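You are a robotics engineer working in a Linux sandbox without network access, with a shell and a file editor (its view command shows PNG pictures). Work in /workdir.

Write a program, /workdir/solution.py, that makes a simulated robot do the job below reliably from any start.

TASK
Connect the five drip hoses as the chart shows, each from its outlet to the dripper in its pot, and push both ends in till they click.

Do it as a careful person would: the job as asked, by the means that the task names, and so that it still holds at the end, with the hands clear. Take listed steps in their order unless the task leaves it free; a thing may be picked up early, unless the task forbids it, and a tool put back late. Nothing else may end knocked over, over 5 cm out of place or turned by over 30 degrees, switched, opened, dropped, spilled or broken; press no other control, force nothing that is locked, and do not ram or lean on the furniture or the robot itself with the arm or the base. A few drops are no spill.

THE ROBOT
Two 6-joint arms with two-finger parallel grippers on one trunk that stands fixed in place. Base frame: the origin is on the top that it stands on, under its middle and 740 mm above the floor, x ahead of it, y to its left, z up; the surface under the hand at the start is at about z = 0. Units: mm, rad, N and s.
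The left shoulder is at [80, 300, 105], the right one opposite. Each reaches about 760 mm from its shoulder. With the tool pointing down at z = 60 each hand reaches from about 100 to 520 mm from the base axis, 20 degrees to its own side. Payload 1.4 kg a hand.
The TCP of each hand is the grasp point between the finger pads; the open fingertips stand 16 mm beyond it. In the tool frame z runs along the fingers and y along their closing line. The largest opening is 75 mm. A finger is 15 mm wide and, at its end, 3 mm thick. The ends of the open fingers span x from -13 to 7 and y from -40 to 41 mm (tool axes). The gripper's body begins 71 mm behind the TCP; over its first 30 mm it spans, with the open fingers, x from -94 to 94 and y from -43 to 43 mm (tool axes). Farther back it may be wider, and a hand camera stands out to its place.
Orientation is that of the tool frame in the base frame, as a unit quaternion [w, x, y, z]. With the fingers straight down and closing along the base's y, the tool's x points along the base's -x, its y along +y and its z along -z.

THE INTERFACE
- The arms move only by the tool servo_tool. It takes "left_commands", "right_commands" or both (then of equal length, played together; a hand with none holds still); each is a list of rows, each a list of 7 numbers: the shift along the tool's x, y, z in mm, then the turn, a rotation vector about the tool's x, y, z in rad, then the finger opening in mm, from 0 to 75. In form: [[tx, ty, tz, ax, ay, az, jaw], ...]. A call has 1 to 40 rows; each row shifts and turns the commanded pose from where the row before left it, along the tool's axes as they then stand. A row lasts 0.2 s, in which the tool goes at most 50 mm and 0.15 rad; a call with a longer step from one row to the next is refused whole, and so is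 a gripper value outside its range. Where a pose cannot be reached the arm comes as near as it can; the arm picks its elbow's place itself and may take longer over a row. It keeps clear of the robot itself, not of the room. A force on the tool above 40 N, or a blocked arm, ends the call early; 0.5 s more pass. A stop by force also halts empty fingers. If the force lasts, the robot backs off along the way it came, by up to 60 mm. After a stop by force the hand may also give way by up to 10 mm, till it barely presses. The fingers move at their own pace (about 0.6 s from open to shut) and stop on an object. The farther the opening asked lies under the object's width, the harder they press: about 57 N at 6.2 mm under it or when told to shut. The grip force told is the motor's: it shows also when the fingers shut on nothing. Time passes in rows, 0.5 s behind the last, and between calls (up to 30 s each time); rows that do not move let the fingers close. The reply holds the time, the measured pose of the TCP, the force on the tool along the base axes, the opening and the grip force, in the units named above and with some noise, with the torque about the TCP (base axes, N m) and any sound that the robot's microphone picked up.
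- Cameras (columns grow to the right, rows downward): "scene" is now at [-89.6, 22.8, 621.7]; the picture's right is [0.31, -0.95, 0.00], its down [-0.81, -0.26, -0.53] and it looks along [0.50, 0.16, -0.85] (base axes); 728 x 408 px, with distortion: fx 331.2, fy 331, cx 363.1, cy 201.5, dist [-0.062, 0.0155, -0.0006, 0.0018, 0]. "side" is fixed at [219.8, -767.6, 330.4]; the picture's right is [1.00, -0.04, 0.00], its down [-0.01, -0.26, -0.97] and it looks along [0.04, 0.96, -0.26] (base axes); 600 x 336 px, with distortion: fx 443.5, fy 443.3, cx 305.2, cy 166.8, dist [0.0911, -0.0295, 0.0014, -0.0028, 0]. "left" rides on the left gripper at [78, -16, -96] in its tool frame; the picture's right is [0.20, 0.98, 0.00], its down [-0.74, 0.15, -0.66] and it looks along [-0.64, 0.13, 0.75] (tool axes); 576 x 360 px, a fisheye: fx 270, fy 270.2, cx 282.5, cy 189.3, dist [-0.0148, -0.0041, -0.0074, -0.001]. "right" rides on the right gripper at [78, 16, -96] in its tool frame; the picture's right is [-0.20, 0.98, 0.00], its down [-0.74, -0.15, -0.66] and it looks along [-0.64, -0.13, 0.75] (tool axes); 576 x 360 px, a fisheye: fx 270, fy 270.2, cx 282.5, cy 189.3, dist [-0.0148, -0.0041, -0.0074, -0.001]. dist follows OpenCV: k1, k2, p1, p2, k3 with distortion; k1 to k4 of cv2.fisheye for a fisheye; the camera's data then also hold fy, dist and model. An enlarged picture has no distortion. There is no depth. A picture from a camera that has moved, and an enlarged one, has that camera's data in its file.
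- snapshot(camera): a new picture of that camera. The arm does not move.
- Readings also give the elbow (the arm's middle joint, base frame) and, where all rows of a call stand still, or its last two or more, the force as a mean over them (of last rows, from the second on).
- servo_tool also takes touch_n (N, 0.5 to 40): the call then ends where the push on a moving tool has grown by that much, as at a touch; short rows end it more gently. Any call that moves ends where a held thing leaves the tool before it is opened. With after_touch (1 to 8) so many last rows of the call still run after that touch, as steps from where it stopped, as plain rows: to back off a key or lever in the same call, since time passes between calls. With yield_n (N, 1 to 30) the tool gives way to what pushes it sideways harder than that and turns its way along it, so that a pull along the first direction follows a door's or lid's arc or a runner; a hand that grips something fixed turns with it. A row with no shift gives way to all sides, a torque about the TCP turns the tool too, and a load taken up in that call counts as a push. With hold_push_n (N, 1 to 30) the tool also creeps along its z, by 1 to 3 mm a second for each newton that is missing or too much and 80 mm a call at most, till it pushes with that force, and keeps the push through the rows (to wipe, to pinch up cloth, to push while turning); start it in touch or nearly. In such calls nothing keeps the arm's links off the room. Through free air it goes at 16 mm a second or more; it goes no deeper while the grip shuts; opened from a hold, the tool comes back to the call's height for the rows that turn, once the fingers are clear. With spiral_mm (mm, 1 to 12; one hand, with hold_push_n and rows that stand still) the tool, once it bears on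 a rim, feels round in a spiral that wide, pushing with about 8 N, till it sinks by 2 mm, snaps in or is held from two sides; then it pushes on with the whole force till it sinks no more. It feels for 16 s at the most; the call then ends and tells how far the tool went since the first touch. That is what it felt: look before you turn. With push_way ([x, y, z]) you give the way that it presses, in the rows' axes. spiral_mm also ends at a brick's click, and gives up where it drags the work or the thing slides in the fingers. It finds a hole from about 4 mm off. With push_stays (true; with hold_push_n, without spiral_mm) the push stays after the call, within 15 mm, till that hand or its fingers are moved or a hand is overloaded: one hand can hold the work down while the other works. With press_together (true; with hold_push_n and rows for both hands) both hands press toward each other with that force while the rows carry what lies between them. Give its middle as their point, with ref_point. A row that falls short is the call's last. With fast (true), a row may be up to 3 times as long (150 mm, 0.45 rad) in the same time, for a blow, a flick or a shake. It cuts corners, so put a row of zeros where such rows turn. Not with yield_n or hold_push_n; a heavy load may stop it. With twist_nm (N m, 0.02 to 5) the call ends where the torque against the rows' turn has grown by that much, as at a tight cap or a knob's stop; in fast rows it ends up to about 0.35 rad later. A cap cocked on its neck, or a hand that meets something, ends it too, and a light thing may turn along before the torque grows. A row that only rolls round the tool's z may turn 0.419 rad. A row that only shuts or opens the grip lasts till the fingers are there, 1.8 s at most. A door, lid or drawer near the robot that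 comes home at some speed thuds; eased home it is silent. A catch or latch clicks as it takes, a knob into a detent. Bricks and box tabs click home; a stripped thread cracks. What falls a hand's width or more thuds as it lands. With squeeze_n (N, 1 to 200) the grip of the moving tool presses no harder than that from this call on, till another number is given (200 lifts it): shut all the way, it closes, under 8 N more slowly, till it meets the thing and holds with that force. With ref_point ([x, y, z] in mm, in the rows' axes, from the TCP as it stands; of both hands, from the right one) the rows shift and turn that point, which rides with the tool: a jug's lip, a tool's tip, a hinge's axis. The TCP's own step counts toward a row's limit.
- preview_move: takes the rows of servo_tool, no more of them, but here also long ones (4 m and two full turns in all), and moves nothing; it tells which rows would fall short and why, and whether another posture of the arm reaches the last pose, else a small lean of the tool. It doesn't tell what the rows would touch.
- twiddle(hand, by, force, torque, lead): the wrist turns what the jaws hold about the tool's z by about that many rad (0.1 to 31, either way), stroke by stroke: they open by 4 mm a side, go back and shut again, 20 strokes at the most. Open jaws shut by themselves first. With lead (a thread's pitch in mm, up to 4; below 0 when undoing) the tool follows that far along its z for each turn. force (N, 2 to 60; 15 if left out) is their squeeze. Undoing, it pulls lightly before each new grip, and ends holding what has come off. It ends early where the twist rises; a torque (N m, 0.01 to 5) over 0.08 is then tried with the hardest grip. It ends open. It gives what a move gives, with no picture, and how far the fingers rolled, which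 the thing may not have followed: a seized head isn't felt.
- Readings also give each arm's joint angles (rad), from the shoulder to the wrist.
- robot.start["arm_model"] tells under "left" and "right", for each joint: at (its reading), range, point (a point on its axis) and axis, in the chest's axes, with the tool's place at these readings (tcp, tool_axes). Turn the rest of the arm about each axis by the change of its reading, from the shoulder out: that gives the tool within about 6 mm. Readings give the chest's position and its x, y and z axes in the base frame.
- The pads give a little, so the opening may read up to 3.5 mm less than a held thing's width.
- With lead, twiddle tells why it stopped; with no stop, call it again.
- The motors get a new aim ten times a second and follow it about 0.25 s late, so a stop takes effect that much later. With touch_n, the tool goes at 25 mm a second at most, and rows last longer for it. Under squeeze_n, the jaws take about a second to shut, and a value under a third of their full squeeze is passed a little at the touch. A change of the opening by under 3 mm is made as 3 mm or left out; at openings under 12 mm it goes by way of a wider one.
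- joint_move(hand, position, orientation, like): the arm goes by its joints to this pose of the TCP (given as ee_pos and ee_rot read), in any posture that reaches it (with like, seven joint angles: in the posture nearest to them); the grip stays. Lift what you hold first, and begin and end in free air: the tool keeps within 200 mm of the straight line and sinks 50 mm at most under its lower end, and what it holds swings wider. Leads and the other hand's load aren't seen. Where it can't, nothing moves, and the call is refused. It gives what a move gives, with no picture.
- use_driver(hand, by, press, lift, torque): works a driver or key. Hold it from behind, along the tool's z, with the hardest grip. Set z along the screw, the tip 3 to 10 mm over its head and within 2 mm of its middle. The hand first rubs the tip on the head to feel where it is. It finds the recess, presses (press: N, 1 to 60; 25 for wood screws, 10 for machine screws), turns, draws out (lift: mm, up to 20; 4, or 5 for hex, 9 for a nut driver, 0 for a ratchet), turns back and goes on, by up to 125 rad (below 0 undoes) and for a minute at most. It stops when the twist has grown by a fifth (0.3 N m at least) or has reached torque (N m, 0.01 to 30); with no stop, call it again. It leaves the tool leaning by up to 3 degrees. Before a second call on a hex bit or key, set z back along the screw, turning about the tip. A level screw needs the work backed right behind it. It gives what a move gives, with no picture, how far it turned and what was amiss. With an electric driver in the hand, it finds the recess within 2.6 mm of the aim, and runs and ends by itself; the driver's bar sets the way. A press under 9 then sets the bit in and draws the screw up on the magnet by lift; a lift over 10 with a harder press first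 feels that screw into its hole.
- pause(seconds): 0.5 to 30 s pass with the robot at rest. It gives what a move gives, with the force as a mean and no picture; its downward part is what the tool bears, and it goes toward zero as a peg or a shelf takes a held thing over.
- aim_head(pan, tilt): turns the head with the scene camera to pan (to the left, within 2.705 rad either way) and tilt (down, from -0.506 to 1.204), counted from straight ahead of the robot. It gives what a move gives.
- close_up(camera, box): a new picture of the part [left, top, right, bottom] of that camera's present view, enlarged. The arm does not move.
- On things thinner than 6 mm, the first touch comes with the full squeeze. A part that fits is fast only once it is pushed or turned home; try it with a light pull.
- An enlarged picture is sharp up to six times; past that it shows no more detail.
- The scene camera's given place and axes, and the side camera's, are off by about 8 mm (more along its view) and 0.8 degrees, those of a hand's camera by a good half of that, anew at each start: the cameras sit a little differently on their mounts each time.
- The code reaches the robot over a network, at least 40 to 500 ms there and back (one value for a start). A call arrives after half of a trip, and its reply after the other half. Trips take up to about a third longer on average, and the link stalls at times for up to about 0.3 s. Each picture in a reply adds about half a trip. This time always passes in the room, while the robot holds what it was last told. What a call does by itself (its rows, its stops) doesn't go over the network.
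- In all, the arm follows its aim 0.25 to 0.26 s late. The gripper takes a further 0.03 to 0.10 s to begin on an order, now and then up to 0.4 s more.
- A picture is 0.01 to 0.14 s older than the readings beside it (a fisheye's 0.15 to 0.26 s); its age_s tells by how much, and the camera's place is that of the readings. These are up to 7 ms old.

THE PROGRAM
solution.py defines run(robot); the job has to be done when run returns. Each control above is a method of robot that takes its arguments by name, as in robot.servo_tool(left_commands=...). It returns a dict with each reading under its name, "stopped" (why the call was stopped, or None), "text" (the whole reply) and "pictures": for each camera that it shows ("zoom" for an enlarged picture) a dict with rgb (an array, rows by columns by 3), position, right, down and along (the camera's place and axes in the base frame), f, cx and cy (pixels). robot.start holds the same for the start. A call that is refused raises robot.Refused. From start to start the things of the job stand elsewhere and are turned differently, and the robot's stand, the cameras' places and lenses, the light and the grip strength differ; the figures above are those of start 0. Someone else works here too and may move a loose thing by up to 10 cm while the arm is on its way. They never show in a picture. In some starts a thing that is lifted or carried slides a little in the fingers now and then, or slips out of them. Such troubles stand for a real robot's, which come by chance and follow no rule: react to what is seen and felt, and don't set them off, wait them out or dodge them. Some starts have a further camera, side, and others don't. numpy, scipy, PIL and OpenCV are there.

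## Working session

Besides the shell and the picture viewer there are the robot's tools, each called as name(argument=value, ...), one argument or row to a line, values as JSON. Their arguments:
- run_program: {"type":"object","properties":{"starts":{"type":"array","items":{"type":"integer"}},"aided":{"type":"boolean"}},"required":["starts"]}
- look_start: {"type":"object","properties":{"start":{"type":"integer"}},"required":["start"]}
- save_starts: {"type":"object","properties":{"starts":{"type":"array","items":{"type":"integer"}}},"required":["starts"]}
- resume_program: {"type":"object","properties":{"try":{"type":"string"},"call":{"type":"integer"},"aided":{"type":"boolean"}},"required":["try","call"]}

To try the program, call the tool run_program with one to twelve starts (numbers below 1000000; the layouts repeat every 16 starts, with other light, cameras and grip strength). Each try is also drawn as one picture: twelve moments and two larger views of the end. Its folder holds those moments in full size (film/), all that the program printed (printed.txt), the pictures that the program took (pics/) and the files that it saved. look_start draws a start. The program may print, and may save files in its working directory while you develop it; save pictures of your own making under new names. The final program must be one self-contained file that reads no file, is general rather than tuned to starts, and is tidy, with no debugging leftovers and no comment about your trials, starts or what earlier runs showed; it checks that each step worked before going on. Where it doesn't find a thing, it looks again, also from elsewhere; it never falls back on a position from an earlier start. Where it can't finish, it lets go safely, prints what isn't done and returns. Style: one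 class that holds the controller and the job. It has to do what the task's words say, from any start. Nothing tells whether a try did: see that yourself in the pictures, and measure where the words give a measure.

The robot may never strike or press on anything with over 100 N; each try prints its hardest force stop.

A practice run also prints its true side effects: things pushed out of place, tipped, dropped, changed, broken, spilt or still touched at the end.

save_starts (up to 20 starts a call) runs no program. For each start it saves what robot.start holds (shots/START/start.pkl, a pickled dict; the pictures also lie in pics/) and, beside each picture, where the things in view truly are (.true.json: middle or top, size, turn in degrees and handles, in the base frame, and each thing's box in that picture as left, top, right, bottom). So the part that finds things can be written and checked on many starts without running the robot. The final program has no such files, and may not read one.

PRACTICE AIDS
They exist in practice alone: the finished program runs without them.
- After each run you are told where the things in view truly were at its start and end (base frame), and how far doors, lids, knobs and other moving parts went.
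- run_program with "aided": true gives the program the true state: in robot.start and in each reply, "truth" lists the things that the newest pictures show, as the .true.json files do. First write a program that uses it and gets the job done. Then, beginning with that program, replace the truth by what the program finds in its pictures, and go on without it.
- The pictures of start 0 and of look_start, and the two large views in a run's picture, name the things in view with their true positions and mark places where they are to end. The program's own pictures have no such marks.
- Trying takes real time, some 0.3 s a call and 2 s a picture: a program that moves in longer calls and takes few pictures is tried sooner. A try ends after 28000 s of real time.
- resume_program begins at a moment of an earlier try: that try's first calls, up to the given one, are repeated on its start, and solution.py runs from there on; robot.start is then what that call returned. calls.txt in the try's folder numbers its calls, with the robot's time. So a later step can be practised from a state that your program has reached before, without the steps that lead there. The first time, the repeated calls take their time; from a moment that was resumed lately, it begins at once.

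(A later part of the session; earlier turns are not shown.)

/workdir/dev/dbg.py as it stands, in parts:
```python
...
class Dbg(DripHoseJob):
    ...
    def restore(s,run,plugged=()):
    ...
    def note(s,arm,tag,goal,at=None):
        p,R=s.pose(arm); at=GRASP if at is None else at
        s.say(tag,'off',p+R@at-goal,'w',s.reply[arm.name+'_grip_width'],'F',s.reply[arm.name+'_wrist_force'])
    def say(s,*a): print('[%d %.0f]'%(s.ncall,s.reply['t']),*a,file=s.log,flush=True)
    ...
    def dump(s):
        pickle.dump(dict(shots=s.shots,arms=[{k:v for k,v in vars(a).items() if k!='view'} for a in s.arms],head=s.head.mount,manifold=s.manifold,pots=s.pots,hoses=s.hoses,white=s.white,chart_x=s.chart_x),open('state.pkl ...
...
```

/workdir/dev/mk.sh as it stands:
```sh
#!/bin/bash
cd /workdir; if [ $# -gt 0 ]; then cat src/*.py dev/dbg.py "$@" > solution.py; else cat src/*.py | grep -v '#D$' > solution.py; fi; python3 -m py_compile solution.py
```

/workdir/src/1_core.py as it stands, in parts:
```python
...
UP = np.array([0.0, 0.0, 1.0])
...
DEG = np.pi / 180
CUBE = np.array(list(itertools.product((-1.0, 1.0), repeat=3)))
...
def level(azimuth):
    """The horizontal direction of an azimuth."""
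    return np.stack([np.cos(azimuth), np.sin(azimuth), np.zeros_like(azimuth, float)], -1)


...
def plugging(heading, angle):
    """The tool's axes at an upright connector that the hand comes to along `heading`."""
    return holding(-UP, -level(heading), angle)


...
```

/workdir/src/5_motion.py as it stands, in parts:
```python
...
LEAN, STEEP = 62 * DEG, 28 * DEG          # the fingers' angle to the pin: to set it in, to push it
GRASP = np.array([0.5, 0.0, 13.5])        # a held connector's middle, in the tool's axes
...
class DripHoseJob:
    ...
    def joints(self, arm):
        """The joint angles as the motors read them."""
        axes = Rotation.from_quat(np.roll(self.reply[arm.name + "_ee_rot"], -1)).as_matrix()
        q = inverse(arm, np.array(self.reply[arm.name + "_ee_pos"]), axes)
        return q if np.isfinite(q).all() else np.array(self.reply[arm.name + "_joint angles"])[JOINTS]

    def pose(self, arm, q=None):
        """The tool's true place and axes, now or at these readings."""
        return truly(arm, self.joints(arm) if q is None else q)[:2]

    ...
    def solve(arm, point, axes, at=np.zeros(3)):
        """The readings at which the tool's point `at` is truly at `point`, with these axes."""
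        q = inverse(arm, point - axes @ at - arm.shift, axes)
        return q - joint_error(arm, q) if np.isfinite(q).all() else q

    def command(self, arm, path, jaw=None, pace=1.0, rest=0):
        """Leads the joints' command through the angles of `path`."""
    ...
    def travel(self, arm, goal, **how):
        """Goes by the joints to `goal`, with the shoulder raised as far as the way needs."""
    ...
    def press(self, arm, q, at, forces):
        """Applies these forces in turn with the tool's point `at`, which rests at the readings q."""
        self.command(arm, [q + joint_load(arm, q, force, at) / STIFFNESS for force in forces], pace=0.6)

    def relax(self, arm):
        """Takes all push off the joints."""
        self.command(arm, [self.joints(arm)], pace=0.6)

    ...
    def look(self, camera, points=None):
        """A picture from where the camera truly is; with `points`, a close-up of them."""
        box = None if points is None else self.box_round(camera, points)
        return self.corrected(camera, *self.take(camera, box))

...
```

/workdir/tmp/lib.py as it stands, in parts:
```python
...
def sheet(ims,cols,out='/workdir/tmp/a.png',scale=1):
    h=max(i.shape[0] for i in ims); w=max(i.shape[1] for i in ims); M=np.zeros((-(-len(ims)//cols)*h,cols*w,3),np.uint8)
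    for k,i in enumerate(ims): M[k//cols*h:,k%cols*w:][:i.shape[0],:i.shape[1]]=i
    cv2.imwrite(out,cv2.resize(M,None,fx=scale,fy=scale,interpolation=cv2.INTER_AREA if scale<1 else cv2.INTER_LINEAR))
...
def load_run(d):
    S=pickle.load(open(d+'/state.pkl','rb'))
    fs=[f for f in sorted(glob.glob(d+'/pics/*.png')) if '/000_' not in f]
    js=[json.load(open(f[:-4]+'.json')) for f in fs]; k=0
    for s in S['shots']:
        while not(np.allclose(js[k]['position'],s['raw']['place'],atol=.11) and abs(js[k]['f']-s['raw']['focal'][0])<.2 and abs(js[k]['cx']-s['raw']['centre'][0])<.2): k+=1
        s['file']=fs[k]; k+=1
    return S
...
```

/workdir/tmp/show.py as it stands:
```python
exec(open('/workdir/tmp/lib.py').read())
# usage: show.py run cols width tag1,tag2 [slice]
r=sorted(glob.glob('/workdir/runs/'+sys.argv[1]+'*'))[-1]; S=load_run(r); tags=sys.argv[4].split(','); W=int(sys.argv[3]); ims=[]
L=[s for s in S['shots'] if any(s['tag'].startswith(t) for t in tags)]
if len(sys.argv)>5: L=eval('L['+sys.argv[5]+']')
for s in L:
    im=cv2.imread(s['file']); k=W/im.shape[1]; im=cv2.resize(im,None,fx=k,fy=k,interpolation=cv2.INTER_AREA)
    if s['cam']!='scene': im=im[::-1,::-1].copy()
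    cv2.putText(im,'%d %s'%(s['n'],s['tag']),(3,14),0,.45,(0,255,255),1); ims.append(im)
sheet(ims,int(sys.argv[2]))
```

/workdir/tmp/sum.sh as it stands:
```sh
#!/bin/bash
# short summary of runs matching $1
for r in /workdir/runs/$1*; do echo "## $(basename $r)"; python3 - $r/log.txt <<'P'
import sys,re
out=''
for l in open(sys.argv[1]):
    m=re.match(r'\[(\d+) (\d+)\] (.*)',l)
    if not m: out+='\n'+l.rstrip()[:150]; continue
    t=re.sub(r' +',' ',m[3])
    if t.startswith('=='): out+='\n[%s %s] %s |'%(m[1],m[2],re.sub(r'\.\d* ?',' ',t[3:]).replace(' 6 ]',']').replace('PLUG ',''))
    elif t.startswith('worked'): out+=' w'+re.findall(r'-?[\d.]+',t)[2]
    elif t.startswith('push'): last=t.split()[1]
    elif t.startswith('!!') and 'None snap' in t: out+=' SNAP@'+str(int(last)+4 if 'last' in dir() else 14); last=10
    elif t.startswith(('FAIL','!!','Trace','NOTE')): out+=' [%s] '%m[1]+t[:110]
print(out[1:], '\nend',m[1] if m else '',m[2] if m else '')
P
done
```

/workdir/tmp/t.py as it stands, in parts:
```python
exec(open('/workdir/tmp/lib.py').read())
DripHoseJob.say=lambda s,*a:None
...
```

run_program(
  starts=[126,109],
  aided=true,
)

```text
start 126: the program ran to its end; ended at 781 s after 487 calls; force stops 0; side effects: none; picture: runs/031_start126/film.png
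truly, at the start (base frame, mm): green drip hose middle [244.0, 72.0, 5.0]; green hose connector middle [231.0, 294.0, 6.0], turned -173.0 degrees; green hose connector middle [270.0, -149.0, 6.0], turned -175.0 degrees; black drip hose middle [371.0, -48.0, 3.0]; black hose connector middle [334.0, 176.0, 6.0], turned -171.0 degrees; black hose connector middle [409.0, -271.0, 6.0], turned -171.0 degrees; white drip hose middle [253.0, -54.0, 3.0]; white hose connector middle [258.0, 171.0, 6.0], turned -175.0 degrees; white hose connector middle [249.0, -279.0, 6.0], turned -178.0 degrees; brown drip hose middle [310.0, 78.0, 3.0]; brown hose connector middle [288.0, 303.0, 6.0], turned -175.0 degrees; brown hose connector middle [331.0, -148.0, 6.0], turned -175.0 degrees; grey drip hose middle [225.0, 16.0, 3.0]; grey hose connector middle [221.0, 243.0, 6.0], turned -179.0 degrees; grey hose connector middle [230.0, -210.0, 6.0], turned -179.0 degrees; red orchid pot middle [453.0, 278.0, 74.0], turned -101.0 degrees
truly, at the end (base frame, mm): green drip hose middle [499.0, 17.0, 127.0]; green hose connector middle [489.0, 21.0, 108.0], turned -10.0 degrees; green hose connector middle [429.0, 124.0, 53.0], turned -160.0 degrees; black drip hose middle [397.0, -62.0, 30.0]; black hose connector middle [229.0, -88.0, 6.0], turned 88.0 degrees; black hose connector middle [429.0, 74.0, 53.0], turned -171.0 degrees; white drip hose middle [508.0, -102.0, 160.0]; white hose connector middle [429.0, 24.0, 53.0], turned -12.0 degrees; white hose connector middle [501.0, -237.0, 107.0], turned -170.0 degrees; brown drip hose middle [514.0, 33.0, 166.0]; brown hose connector middle [489.0, 139.0, 107.0], turned -10.0 degrees; brown hose connector middle [429.0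, -26.0, 53.0], turned -170.0 degrees; grey drip hose middle [537.0, -110.0, 125.0]; grey hose connector middle [428.0, -76.0, 53.0], turned -10.0 degrees; grey hose connector middle [508.0, -96.0, 107.0], turned -170.0 degrees; drip manifold middle [421.0, 14.0, 22.0], turned -90.0 degrees
green hose: the left arm stopped: stopped in row 2 (left hand): the arm was blocked; the commanded pose is now the measured one
^^^^^^^^^^^^^^^^^^^^^^^^^^^^^^^^^^^^^^^^
                       for q, last in zip(path, before)], **how)
                       ^^^^^^^^^^^^^^^^^^^^^^^^^^^^^^^^^^^^^^^^^
  File "solution.py", line 662, in command
    raise RuntimeError("a pose is out of reach")
RuntimeError: a pose is out of reach

start 109: the program ran to its end; ended at 717 s after 475 calls; force stops 0; side effects: none; picture: runs/031_start109/film.png
truly, at the start (base frame, mm): green drip hose middle [206.0, -104.0, 3.0]; green hose connector middle [174.0, 120.0, 6.0], turned -168.0 degrees; green hose connector middle [242.0, -327.0, 6.0], turned -169.0 degrees; black drip hose middle [302.0, 18.0, 3.0]; black hose connector middle [306.0, 245.0, 6.0], turned 178.0 degrees; black hose connector middle [299.0, -208.0, 6.0], turned 178.0 degrees; white drip hose middle [155.0, -162.0, 3.0]; white hose connector middle [108.0, 59.0, 6.0], turned -169.0 degrees; white hose connector middle [201.0, -384.0, 6.0], turned -169.0 degrees; brown drip hose middle [242.0, 21.0, 3.0]; brown hose connector middle [243.0, 246.0, 6.0], turned 173.0 degrees; brown hose connector middle [285.0, -198.0, 6.0], turned -163.0 degrees; grey drip hose middle [205.0, -41.0, 4.0]; grey hose connector middle [214.0, 185.0, 6.0], turned -178.0 degrees; grey hose connector middle [203.0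, -266.0, 6.0], turned -171.0 degrees; purple orchid pot middle [407.0, -272.0, 74.0], turned -95.0 degrees
truly, at the end (base frame, mm): green drip hose middle [271.0, 30.0, 16.0]; green hose connector middle [137.0, 88.0, 6.0], turned -128.0 degrees; green hose connector middle [366.0, 83.0, 58.0], turned -166.0 degrees; black drip hose middle [307.0, -57.0, 28.0]; black hose connector middle [369.0, 33.0, 53.0], turned -11.0 degrees; black hose connector middle [301.0, -213.0, 6.0], turned -155.0 degrees; white drip hose middle [429.0, -152.0, 148.0]; white hose connector middle [388.0, -271.0, 107.0], turned 9.0 degrees; white hose connector middle [372.0, -17.0, 53.0], turned -171.0 degrees; brown drip hose middle [304.0, -81.0, 28.0]; brown hose connector middle [374.0, -67.0, 58.0], turned -12.0 degrees; brown hose connector middle [280.0, -193.0, 6.0], turned -154.0 degrees; grey drip hose middle [479.0, -98.0, 145.0]; grey hose connector middle [376.0, -117.0, 53.0], turned -10.0 degrees; grey hose connector middle [454.0, -144.0, 107.0], turned -170.0 degrees; drip manifold middle [364.0, -27.0, 22.0], turned -88.0 degrees
green hose: the right arm stopped: stopped in row 1 (right hand): the arm was blocked; the commanded pose is now the measured one
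brown hose: the left arm stopped: stopped in row 1 (left hand): the arm was blocked; the commanded pose is now the measured one
green hose: the pin is not to be seen in the fingers
^^^^^^^^^^^^^^^^^^^^^^^^^^^^^^^^^^^^^^^^
                       for q, last in zip(path, before)], **how)
                       ^^^^^^^^^^^^^^^^^^^^^^^^^^^^^^^^^^^^^^^^^
  File "solution.py", line 662, in command
    raise RuntimeError("a pose is out of reach")
RuntimeError: a pose is out of reach
```

```bash
cd /workdir; tmp/sum.sh 031
```

```text
## 031_start109
[61 95] green right outlet 1 [ 249 -326] 10 | w-3.1 [97] !! servo_tool stopped in row 1 (right hand): the arm was blocked; the commanded pose is now the measured one N [97] FAIL the right arm stopped: stopped in row 1 (right hand): the arm was blocked; the commanded pose is now the 
[105 164] grey left outlet 5 [218 184] -10 | w-5.1 SNAP@22
[147 227] grey right the orange pot [ 208 -280] 10 | w-4.6 SNAP@30
[185 288] black left outlet 2 [308 245] -10 | w-2.4 w-2.7 w-0.3 w-2.9 w-3.1 SNAP@38
[268 408] brown left outlet 4 [246 247] -10 | w-2.4 w-3.4 [309] !! servo_tool stopped in row 1 (left hand): the arm was blocked; the commanded pose is now the measured one No [309] FAIL the left arm stopped: stopped in row 1 (left hand): the arm was blocked; the commanded pose is now the me
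[317 483] white right outlet 3 [ 209 -383] 10 | w-4.7 SNAP@22
[359 546] white right the purple pot [111 51] 10 | w0.2 w-3.4 SNAP@30
[405 617] green left MOVE [191 71] 12 [140 84] 117 |
[426 649] green left outlet 1 [141 83] -10 | w16.2 [466] FAIL the pin is not to be seen in the fingers [475] Traceback (most recent call last):
  File "solution.py", line 1362, in run
    try: g.run()
         ~~~~~^^
  File "solution.py", line 1305, in run
    if all(socket.plugged for hose in self.hoses for socket in hose.sockets) or not self.step():
                                                                                    ~~~~~~~~~^^
  File "solution.py", line 1298, in step
    self.withdraw(arm)
    ~~~~~~~~~~~~~^^^^^
  File "solution.py", line 1271, in withdraw
    self.lay_down(arm, arm.held.place, arm.held.axes)
    ~~~~~~~~~~~~~^^^^^^^^^^^^^^^^^^^^^^^^^^^^^^^^^^^^
  File "solution.py", line 1151, in lay_down
    self.glide(arm, place + 70 * UP, axes, GRASP)
    ~~~~~~~~~~^^^^^^^^^^^^^^^^^^^^^^^^^^^^^^^^^^^
  File "solution.py", line 694, in glide
    self.follow(arm, [self.solve(arm, start + (point - start) * t, turn(twist * t) @ now, at)
    ~~~~~~~~~~~^^^^^^^^^^^^^^^^^^^^^^^^^^^^^^^^^^^^^^^^^^^^^^^^^^^^^^^^^^^^^^^^^^^^^^^^^^^^^^
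                      for t in np.arange(1, count + 1) / count], **how)
                      ^^^^^^^^^^^^^^^^^^^^^^^^^^^^^^^^^^^^^^^^^^^^^^^^^
  File "solution.py", line 685, in follow
    self.command(arm, [q + FRICTION * np.tanh((q - last) / 0.005)
    ~~~~~~~~~~~~^^^^^^^^^^^^^^^^^^^^^^^^^^^^^^^^^^^^^^^^^^^^^^^^^
                       for q, last in zip(path, before)], **how)
                       ^^^^^^^^^^^^^^^^^^^^^^^^^^^^^^^^^^^^^^^^^
  File "solution.py", line 662, in command
    raise RuntimeError("a pose is out of reach")
RuntimeError: a pose is out of reach
 
end  
## 031_start126
[61 98] black right outlet 2 [ 401 -268] 10 | w-4.4 SNAP@22
[99 164] green right outlet 1 [ 263 -147] 20 | w-2.3 w-3.9 SNAP@30
[146 239] green left the blue pot [223 301] -10 | w3.4 w-0.8 w-1. w-4.3 [202] !! servo_tool stopped in row 2 (left hand): the arm was blocked; the commanded pose is now the measured one No [202] FAIL the left arm stopped: stopped in row 2 (left hand): the arm was blocked; the commanded pose is now the me
[210 343] brown right outlet 4 [ 324 -146] 10 | w0.2 w-4.8 SNAP@26
[260 417] brown left the yellow pot [281 303] -10 | w-3.8 SNAP@30
[302 483] grey left outlet 5 [215 246] -10 | w-3.2 SNAP@22
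[344 548] grey right the orange pot [ 219 -215] 10 | w-3.5 SNAP@30
[382 610] white left outlet 3 [253 174] -10 | w-2.9 w-3.7 SNAP@34
[428 684] white right the purple pot [ 244 -275] 10 | w-3.1 SNAP@34
[469 747] black left MOVE [335 13] 12 [185 -80] -147 | [487] Traceback (most recent call last):
  File "solution.py", line 1362, in run
    try: g.run()
         ~~~~~^^
  File "solution.py", line 1305, in run
    if all(socket.plugged for hose in self.hoses for socket in hose.sockets) or not self.step():
                                                                                    ~~~~~~~~~^^
  File "solution.py", line 1298, in step
    self.withdraw(arm)
    ~~~~~~~~~~~~~^^^^^
  File "solution.py", line 1267, in withdraw
    self.glide(arm, place + 110 * back + 70 * UP)
    ~~~~~~~~~~^^^^^^^^^^^^^^^^^^^^^^^^^^^^^^^^^^^
  File "solution.py", line 694, in glide
    self.follow(arm, [self.solve(arm, start + (point - start) * t, turn(twist * t) @ now, at)
    ~~~~~~~~~~~^^^^^^^^^^^^^^^^^^^^^^^^^^^^^^^^^^^^^^^^^^^^^^^^^^^^^^^^^^^^^^^^^^^^^^^^^^^^^^
                      for t in np.arange(1, count + 1) / count], **how)
                      ^^^^^^^^^^^^^^^^^^^^^^^^^^^^^^^^^^^^^^^^^^^^^^^^^
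  File "solution.py", line 685, in follow
    self.command(arm, [q + FRICTION * np.tanh((q - last) / 0.005)
    ~~~~~~~~~~~~^^^^^^^^^^^^^^^^^^^^^^^^^^^^^^^^^^^^^^^^^^^^^^^^^
                       for q, last in zip(path, before)], **how)
                       ^^^^^^^^^^^^^^^^^^^^^^^^^^^^^^^^^^^^^^^^^
  File "solution.py", line 662, in command
    raise RuntimeError("a pose is out of reach")
RuntimeError: a pose is out of reach
 
end  
```

```bash
cd /workdir; grep -E "worked|pivoted|push|!!|==|lowered" runs/031_start109/log.txt | sed -n '1,14p;36,82p' | tr -s ' ' | cut -c1-100; python3 tmp/show.py 031_start109 6 300 pivot
```

```text
[61 95] == green right PLUG outlet 1 [ 249.3 -326.3 6. ] 10
[83 132] lowered off [-0.6 0.9 -0.6] w 11.2 F [0.4, 0.8, 2.3]
[85 138] worked off [-0.7 0.8 -3.1] w 11.2 F [-1.1, -0.7, -0.6]
[88 143] pivoted off [-0.9 -1.9 -0.4] w 26.2 F [-3.7, -4.4, -2.0]
[91 147] push 14 off [-2.3 -1.4 -2.1] w 11.2 F [-0.4, -0.3, 12.2]
[92 148] push 18 off [-2.2 -2.1 -3.3] w 11.2 F [0.7, 1.6, 17.3]
[93 149] push 22 off [-3.1 -3.5 -4.6] w 11.2 F [-1.5, 0.2, 19.3]
[94 150] push 26 off [-4.5 -5. -7.4] w 11.2 F [-0.9, 0.1, 23.6]
[95 151] push 30 off [ -4.8 -5.9 -12.1] w 11.2 F [0.0, -0.2, 27.7]
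[96 152] push 34 off [ -5.4 -6.3 -13.5] w 11.2 F [-0.7, 1.5, 31.0]
[97 152] !! servo_tool stopped in row 1 (right hand): the arm was blocked; the commanded pose is now
[105 164] == grey left PLUG outlet 5 [218. 184.9 6. ] -10
[128 198] lowered off [-0.9 -1.3 -0.8] w 10.9 F [-1.4, 0.6, 0.3]
[130 204] worked off [-2.8 -2.2 -5.1] w 10.9 F [1.7, 0.5, -0.3]
[226 353] worked off [-3.1 1.9 -0.3] w 10.9 F [-0.4, 1.9, 0.1]
[239 365] lowered off [-1.6 -0.2 -1.8] w 10.9 F [-2.2, 4.6, 0.8]
[241 371] worked off [-1. 0.3 -2.9] w 10.9 F [0.7, -0.5, 0.8]
[246 376] lowered off [-0.9 0.1 -2. ] w 10.9 F [-1.8, 2.3, 1.9]
[248 382] worked off [-0.9 0.4 -3.1] w 10.9 F [-1.9, 1.4, 1.0]
[251 387] pivoted off [-2.3 1.3 0.4] w 25.8 F [-3.8, 3.6, -2.0]
[254 391] push 14 off [-4.8 1.1 -3.7] w 11.2 F [-0.1, -2.0, 12.8]
[255 392] push 18 off [-5.6 1.5 -5.2] w 11.2 F [0.8, -2.3, 16.0]
[256 393] push 22 off [-7.5 2.3 -7.1] w 11.2 F [0.8, -1.6, 18.1]
[257 394] push 26 off [-8.3 3.1 -9.8] w 11.2 F [1.3, -1.8, 20.2]
[258 395] push 30 off [ -8.9 3.6 -13.7] w 11.2 F [2.5, -2.1, 24.4]
[259 396] push 34 off [ -9.2 3.8 -14.3] w 11.2 F [2.0, -3.2, 27.2]
[260 396] !! servo_tool None snap
[260 397] push 38 off [-10.2 4.1 -19.2] w 10.9 F [1.3, -2.5, 30.6]
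[268 408] == brown left PLUG outlet 4 [246.7 247. 6. ] -10
[289 442] lowered off [-1.1 -0.1 -0.1] w 10.9 F [-1.5, 0.4, 1.9]
[291 448] worked off [-0.7 -0.5 -2.4] w 10.9 F [0.7, -1.7, 0.6]
[295 452] lowered off [-0.2 -0.5 -0.8] w 10.9 F [0.4, -0.1, 1.5]
[297 458] worked off [-0.5 0.3 -3.4] w 10.9 F [1.0, 0.5, -0.3]
[300 463] pivoted off [-2.5 1.6 0.5] w 25.8 F [-3.2, 4.0, -2.1]
[303 467] push 14 off [-4.6 2.4 -2.2] w 11.2 F [-0.1, -1.0, 13.4]
[304 468] push 18 off [-5.6 2.9 -3.5] w 11.2 F [1.3, -2.4, 17.3]
[305 469] push 22 off [-6.5 3.5 -4.8] w 11.2 F [-1.0, 2.0, 17.8]
[306 470] push 26 off [-7.9 4.8 -7.2] w 11.2 F [-2.1, 0.0, 22.2]
[307 470] push 30 off [ -8.7 5.2 -12.4] w 11.2 F [-0.3, 1.0, 24.8]
[308 471] push 34 off [ -9.9 5.1 -14. ] w 11.2 F [1.4, -2.4, 29.3]
[309 471] !! servo_tool stopped in row 1 (left hand): the arm was blocked; the commanded pose is now
[317 483] == white right PLUG outlet 3 [ 209.6 -383.2 6. ] 10
[340 519] lowered off [-0.1 -0. -1.4] w 11.2 F [-3.7, -1.6, 1.3]
[342 525] worked off [-1.3 1.3 -4.7] w 11.2 F [-1.4, -0.5, 2.1]
[345 530] pivoted off [-0.7 -1. -0.2] w 26.2 F [-3.0, -2.8, -1.0]
[348 534] push 14 off [-1.6 -2.1 -2.5] w 11.2 F [-1.2, 1.6, 12.8]
[349 535] push 18 off [-2.6 -3.3 -4.1] w 11.2 F [-1.1, -0.8, 16.0]
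[350 535] !! servo_tool None snap
[350 536] push 22 off [-3.2 -4.2 -8.8] w 11.2 F [1.4, 0.9, 18.5]
[359 546] == white right PLUG the purple pot [111.2 51. 6. ] 10
[378 577] lowered off [1. 0.3 0.1] w 10.9 F [-0.1, 0.0, 0.8]
[380 583] worked off [ 1.3 -0.4 0.2] w 10.9 F [-0.5, -0.2, -0.9]
[385 588] lowered off [-0.7 0.3 -0.2] w 10.9 F [-6.4, -1.2, 3.0]
[387 594] worked off [-1.3 0.3 -3.4] w 10.9 F [-1.0, -0.8, -1.4]
[390 600] pivoted off [-1.6 0.4 -2.1] w 25.8 F [-4.5, -1.6, -3.5]
[393 604] push 14 off [-2.2 -1. -4.4] w 11.2 F [0.1, 0.4, 10.3]
[394 605] push 18 off [-3.1 -0.7 -5.3] w 11.2 F [0.7, -0.1, 16.4]
[395 606] push 22 off [-3.8 -1.9 -8.5] w 11.2 F [1.1, 0.2, 17.9]
[396 606] push 26 off [ -6. -1.6 -11.8] w 11.2 F [1.1, -0.2, 22.0]
[397 606] !! servo_tool None snap
[397 608] push 30 off [ -6.4 -2.1 -15. ] w 11.2 F [2.1, -0.4, 21.2]
```

View /workdir/tmp/a.png

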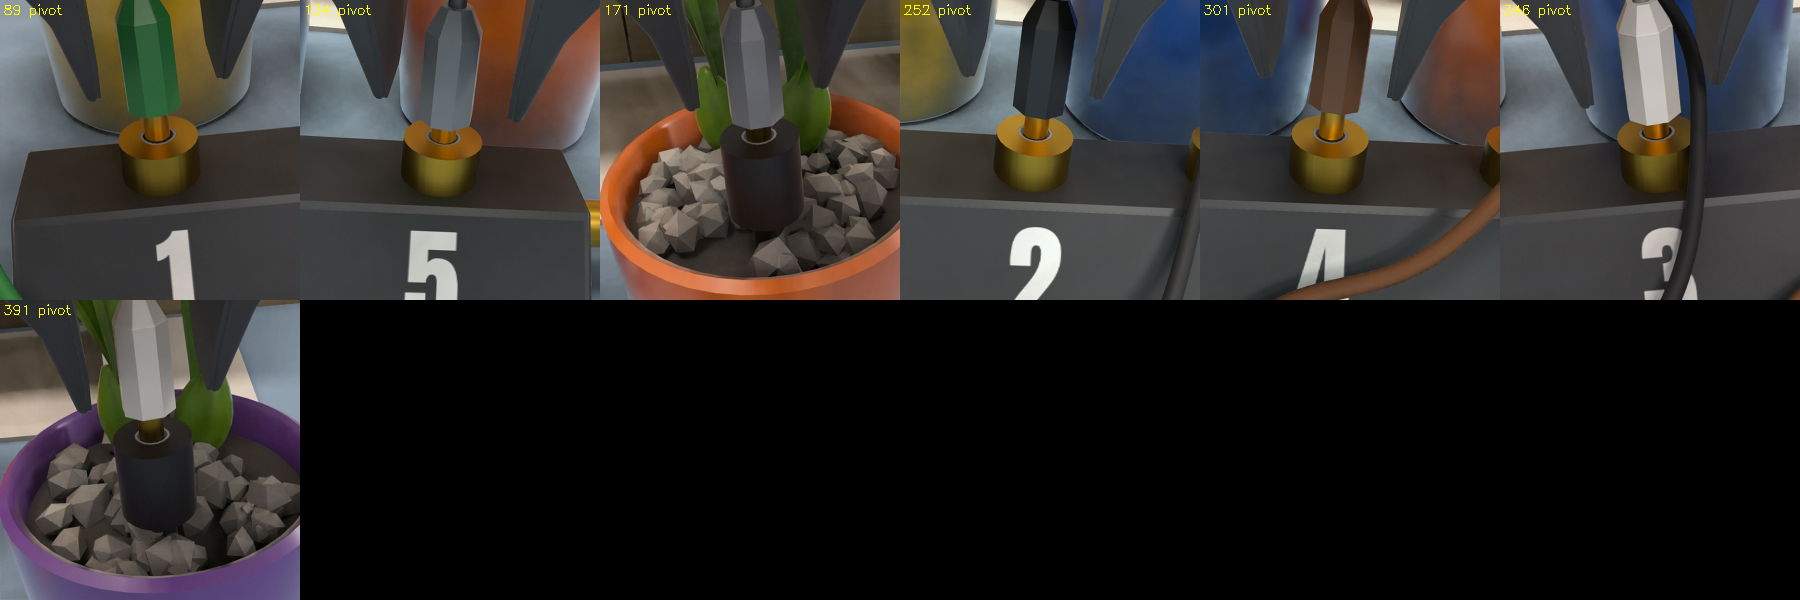

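```bash
cd /workdir && cat > dev/x8.py <<'E'
def run(robot):
    g=Dbg(robot)
    try:
        g.restore('031_start109'); L,arm=g.arms; k=g.hoses[0].sockets[0]; arm.jaw=0; k.place=np.array([376.,80,42]); p,R=g.pose(arm); hold=p+R@GRASP; S=hold-21*UP; g.say(S)
        g.travel(L,g.solve(L,S-125*level(-68*DEG)+45*UP,plugging(-68*DEG,LEAN-10*DEG),GRASP),jaw=75,rest=1)
        def pics(t): g.tag='p '+t; g.look(L,S+18*UP+27*CUBE); g.look(arm,S+12*UP+20*CUBE); g.note(arm,t,hold)
        q=g.joints(arm); pics('0')
        for f in (14,22,26,30,34):
            g.press(arm,q,GRASP,[-f*UP]); pics(str(f))
        g.relax(arm); pics('relax'); g.command(arm,[arm.command],jaw=20,rest=2); pics('open')
    except Exception: g.say(traceback.format_exc()); print(traceback.format_exc()[-300:])
    g.dump()
E
bash dev/mk.sh dev/x8.py; sed -n 88,91p runs/031_start109/calls.txt
```

```text
88 143.2 s servo_tool
89 143.5 s close_up
90 145.6 s servo_tool
91 146.9 s servo_tool
```

resume_program(
  try="031_start109",
  call=90,
  aided=true,
)

```text
start 109: the program ran to its end; ended at 168 s after 28 calls; force stops 0; side effects: none; picture: runs/032_start109/film.png
truly, at the start (base frame, mm): green drip hose middle [206.0, -104.0, 3.0]; green hose connector middle [174.0, 120.0, 6.0], turned -168.0 degrees; green hose connector middle [242.0, -327.0, 6.0], turned -169.0 degrees; black drip hose middle [302.0, 18.0, 3.0]; black hose connector middle [306.0, 245.0, 6.0], turned 178.0 degrees; black hose connector middle [299.0, -208.0, 6.0], turned 178.0 degrees; white drip hose middle [155.0, -162.0, 3.0]; white hose connector middle [108.0, 59.0, 6.0], turned -169.0 degrees; white hose connector middle [201.0, -384.0, 6.0], turned -169.0 degrees; brown drip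 hose middle [242.0, 21.0, 3.0]; brown hose connector middle [243.0, 246.0, 6.0], turned 173.0 degrees; brown hose connector middle [285.0, -198.0, 6.0], turned -163.0 degrees; grey drip hose middle [205.0, -41.0, 4.0]; grey hose connector middle [214.0, 185.0, 6.0], turned -178.0 degrees; grey hose connector middle [203.0, -266.0, 6.0], turned -171.0 degrees; purple orchid pot middle [407.0, -272.0, 74.0], turned -95.0 degrees
truly, at the end (base frame, mm): green drip hose middle [281.0, 76.0, 29.0]; green hose connector middle [173.0, 118.0, 6.0], turned 166.0 degrees; green hose connector middle [370.0, 85.0, 58.0], turned -168.0 degrees; black drip hose middle [302.0, 18.0, 3.0]; black hose connector middle [306.0, 245.0, 6.0], turned 179.0 degrees; black hose connector middle [299.0, -208.0, 6.0], turned 179.0 degrees; white drip hose middle [155.0, -162.0, 3.0]; white hose connector middle [108.0, 59.0, 6.0], turned -169.0 degrees; white hose connector middle [201.0, -384.0, 6.0], turned -169.0 degrees; brown drip hose middle [242.0, 21.0, 3.0]; brown hose connector middle [243.0, 246.0, 6.0], turned 176.0 degrees; brown hose connector middle [285.0, -198.0, 6.0], turned -161.0 degrees; grey drip hose middle [211.0, -40.0, 5.0]; grey hose connector middle [214.0, 185.0, 6.0], turned 179.0 degrees; grey hose connector middle [203.0, -266.0, 6.0], turned -173.0 degrees; red orchid pot middle [414.0, 235.0, 74.0], turned -63.0 degrees
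```

```bash
cd /workdir && tr -s ' ' < runs/032*/log.txt | cut -c1-100; python3 - <<'E'
exec(open('/workdir/tmp/lib.py').read())
S=load_run(glob.glob('runs/032*')[0]); L=[s for s in S['shots'] if s['tag'].startswith('p ')]; ims=[]
for s in L[::2]+L[1::2]:
    im=cv2.resize(cv2.imread(s['file']),(240,240),interpolation=cv2.INTER_AREA)[::-1,::-1].copy(); im=np.uint8(255*(im/255)**.7); cv2.putText(im,s['tag'],(3,14),0,.45,(0,255,255),1); ims.append(im)
sheet(ims,len(L)//2)
E
```

```text
[4 147] [374.4 81.5 40.9]
[7 152] 0 off [-0. 0.1 0.1] w 11.2 F [-2.0, -3.0, 0.4]
[10 154] 14 off [-1.8 -0.4 -3.3] w 11.2 F [-2.0, -2.8, 12.2]
[13 157] 22 off [-3.3 -1.8 -5.7] w 11.2 F [-1.3, -0.6, 20.9]
[16 158] 26 off [-4.4 -3.6 -8.7] w 11.2 F [-0.8, -0.7, 24.0]
[19 160] 30 off [ -4.9 -4.1 -13.1] w 11.2 F [-2.0, -1.6, 25.6]
[22 162] 34 off [ -5.3 -4.7 -14.1] w 11.2 F [-0.9, -0.7, 30.3]
[25 165] relax off [-0.3 -6.4 36.8] w 10.9 F [4.7, 4.1, -10.6]
[28 167] open off [ 21.4 23.8 118.4] w 20.1 F [0.0, -1.5, -1.1]
```

View /workdir/tmp/a.png

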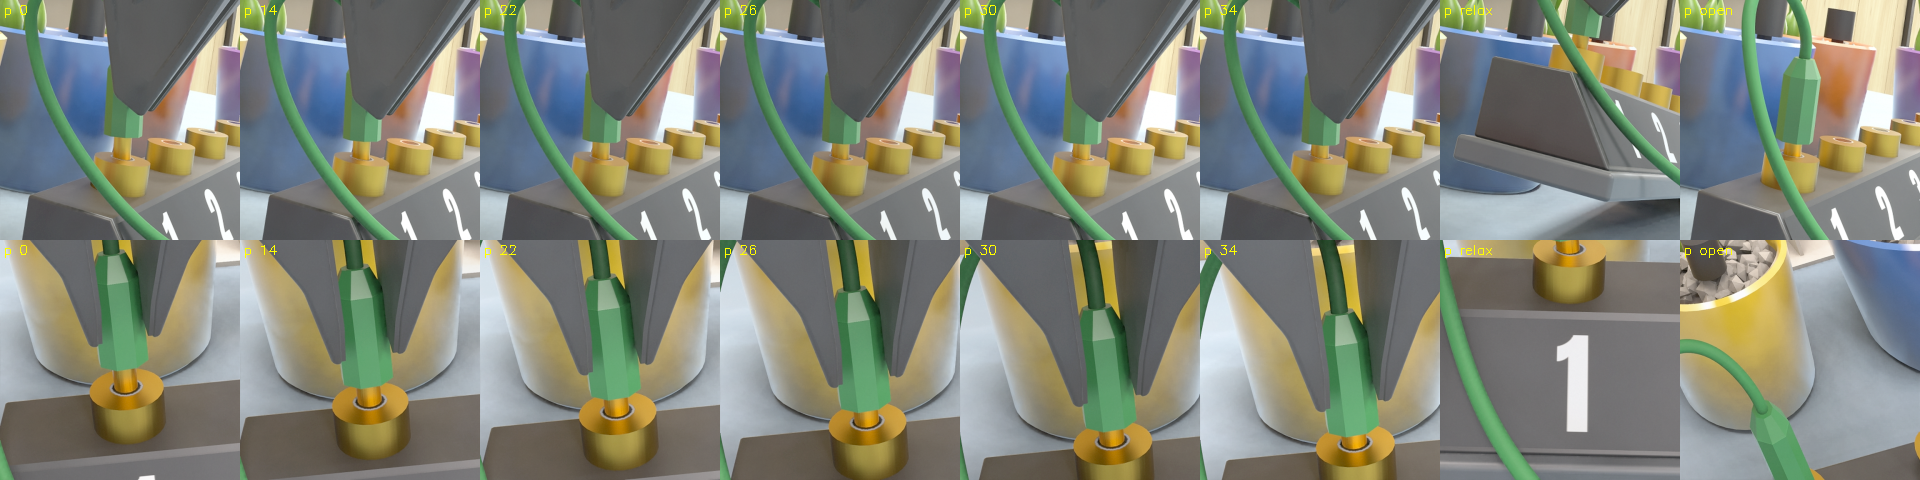

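```bash
cd /workdir; ls; wc -l src/*.py
```

```text
__pycache__
dev
pics
runs
shots
solution.py
src
start0
tmp
  142 src/1_core.py
  239 src/2_vision.py
  124 src/3_hoses.py
   79 src/4_outlines.py
  405 src/5_motion.py
  323 src/6_job.py
 1312 total
```

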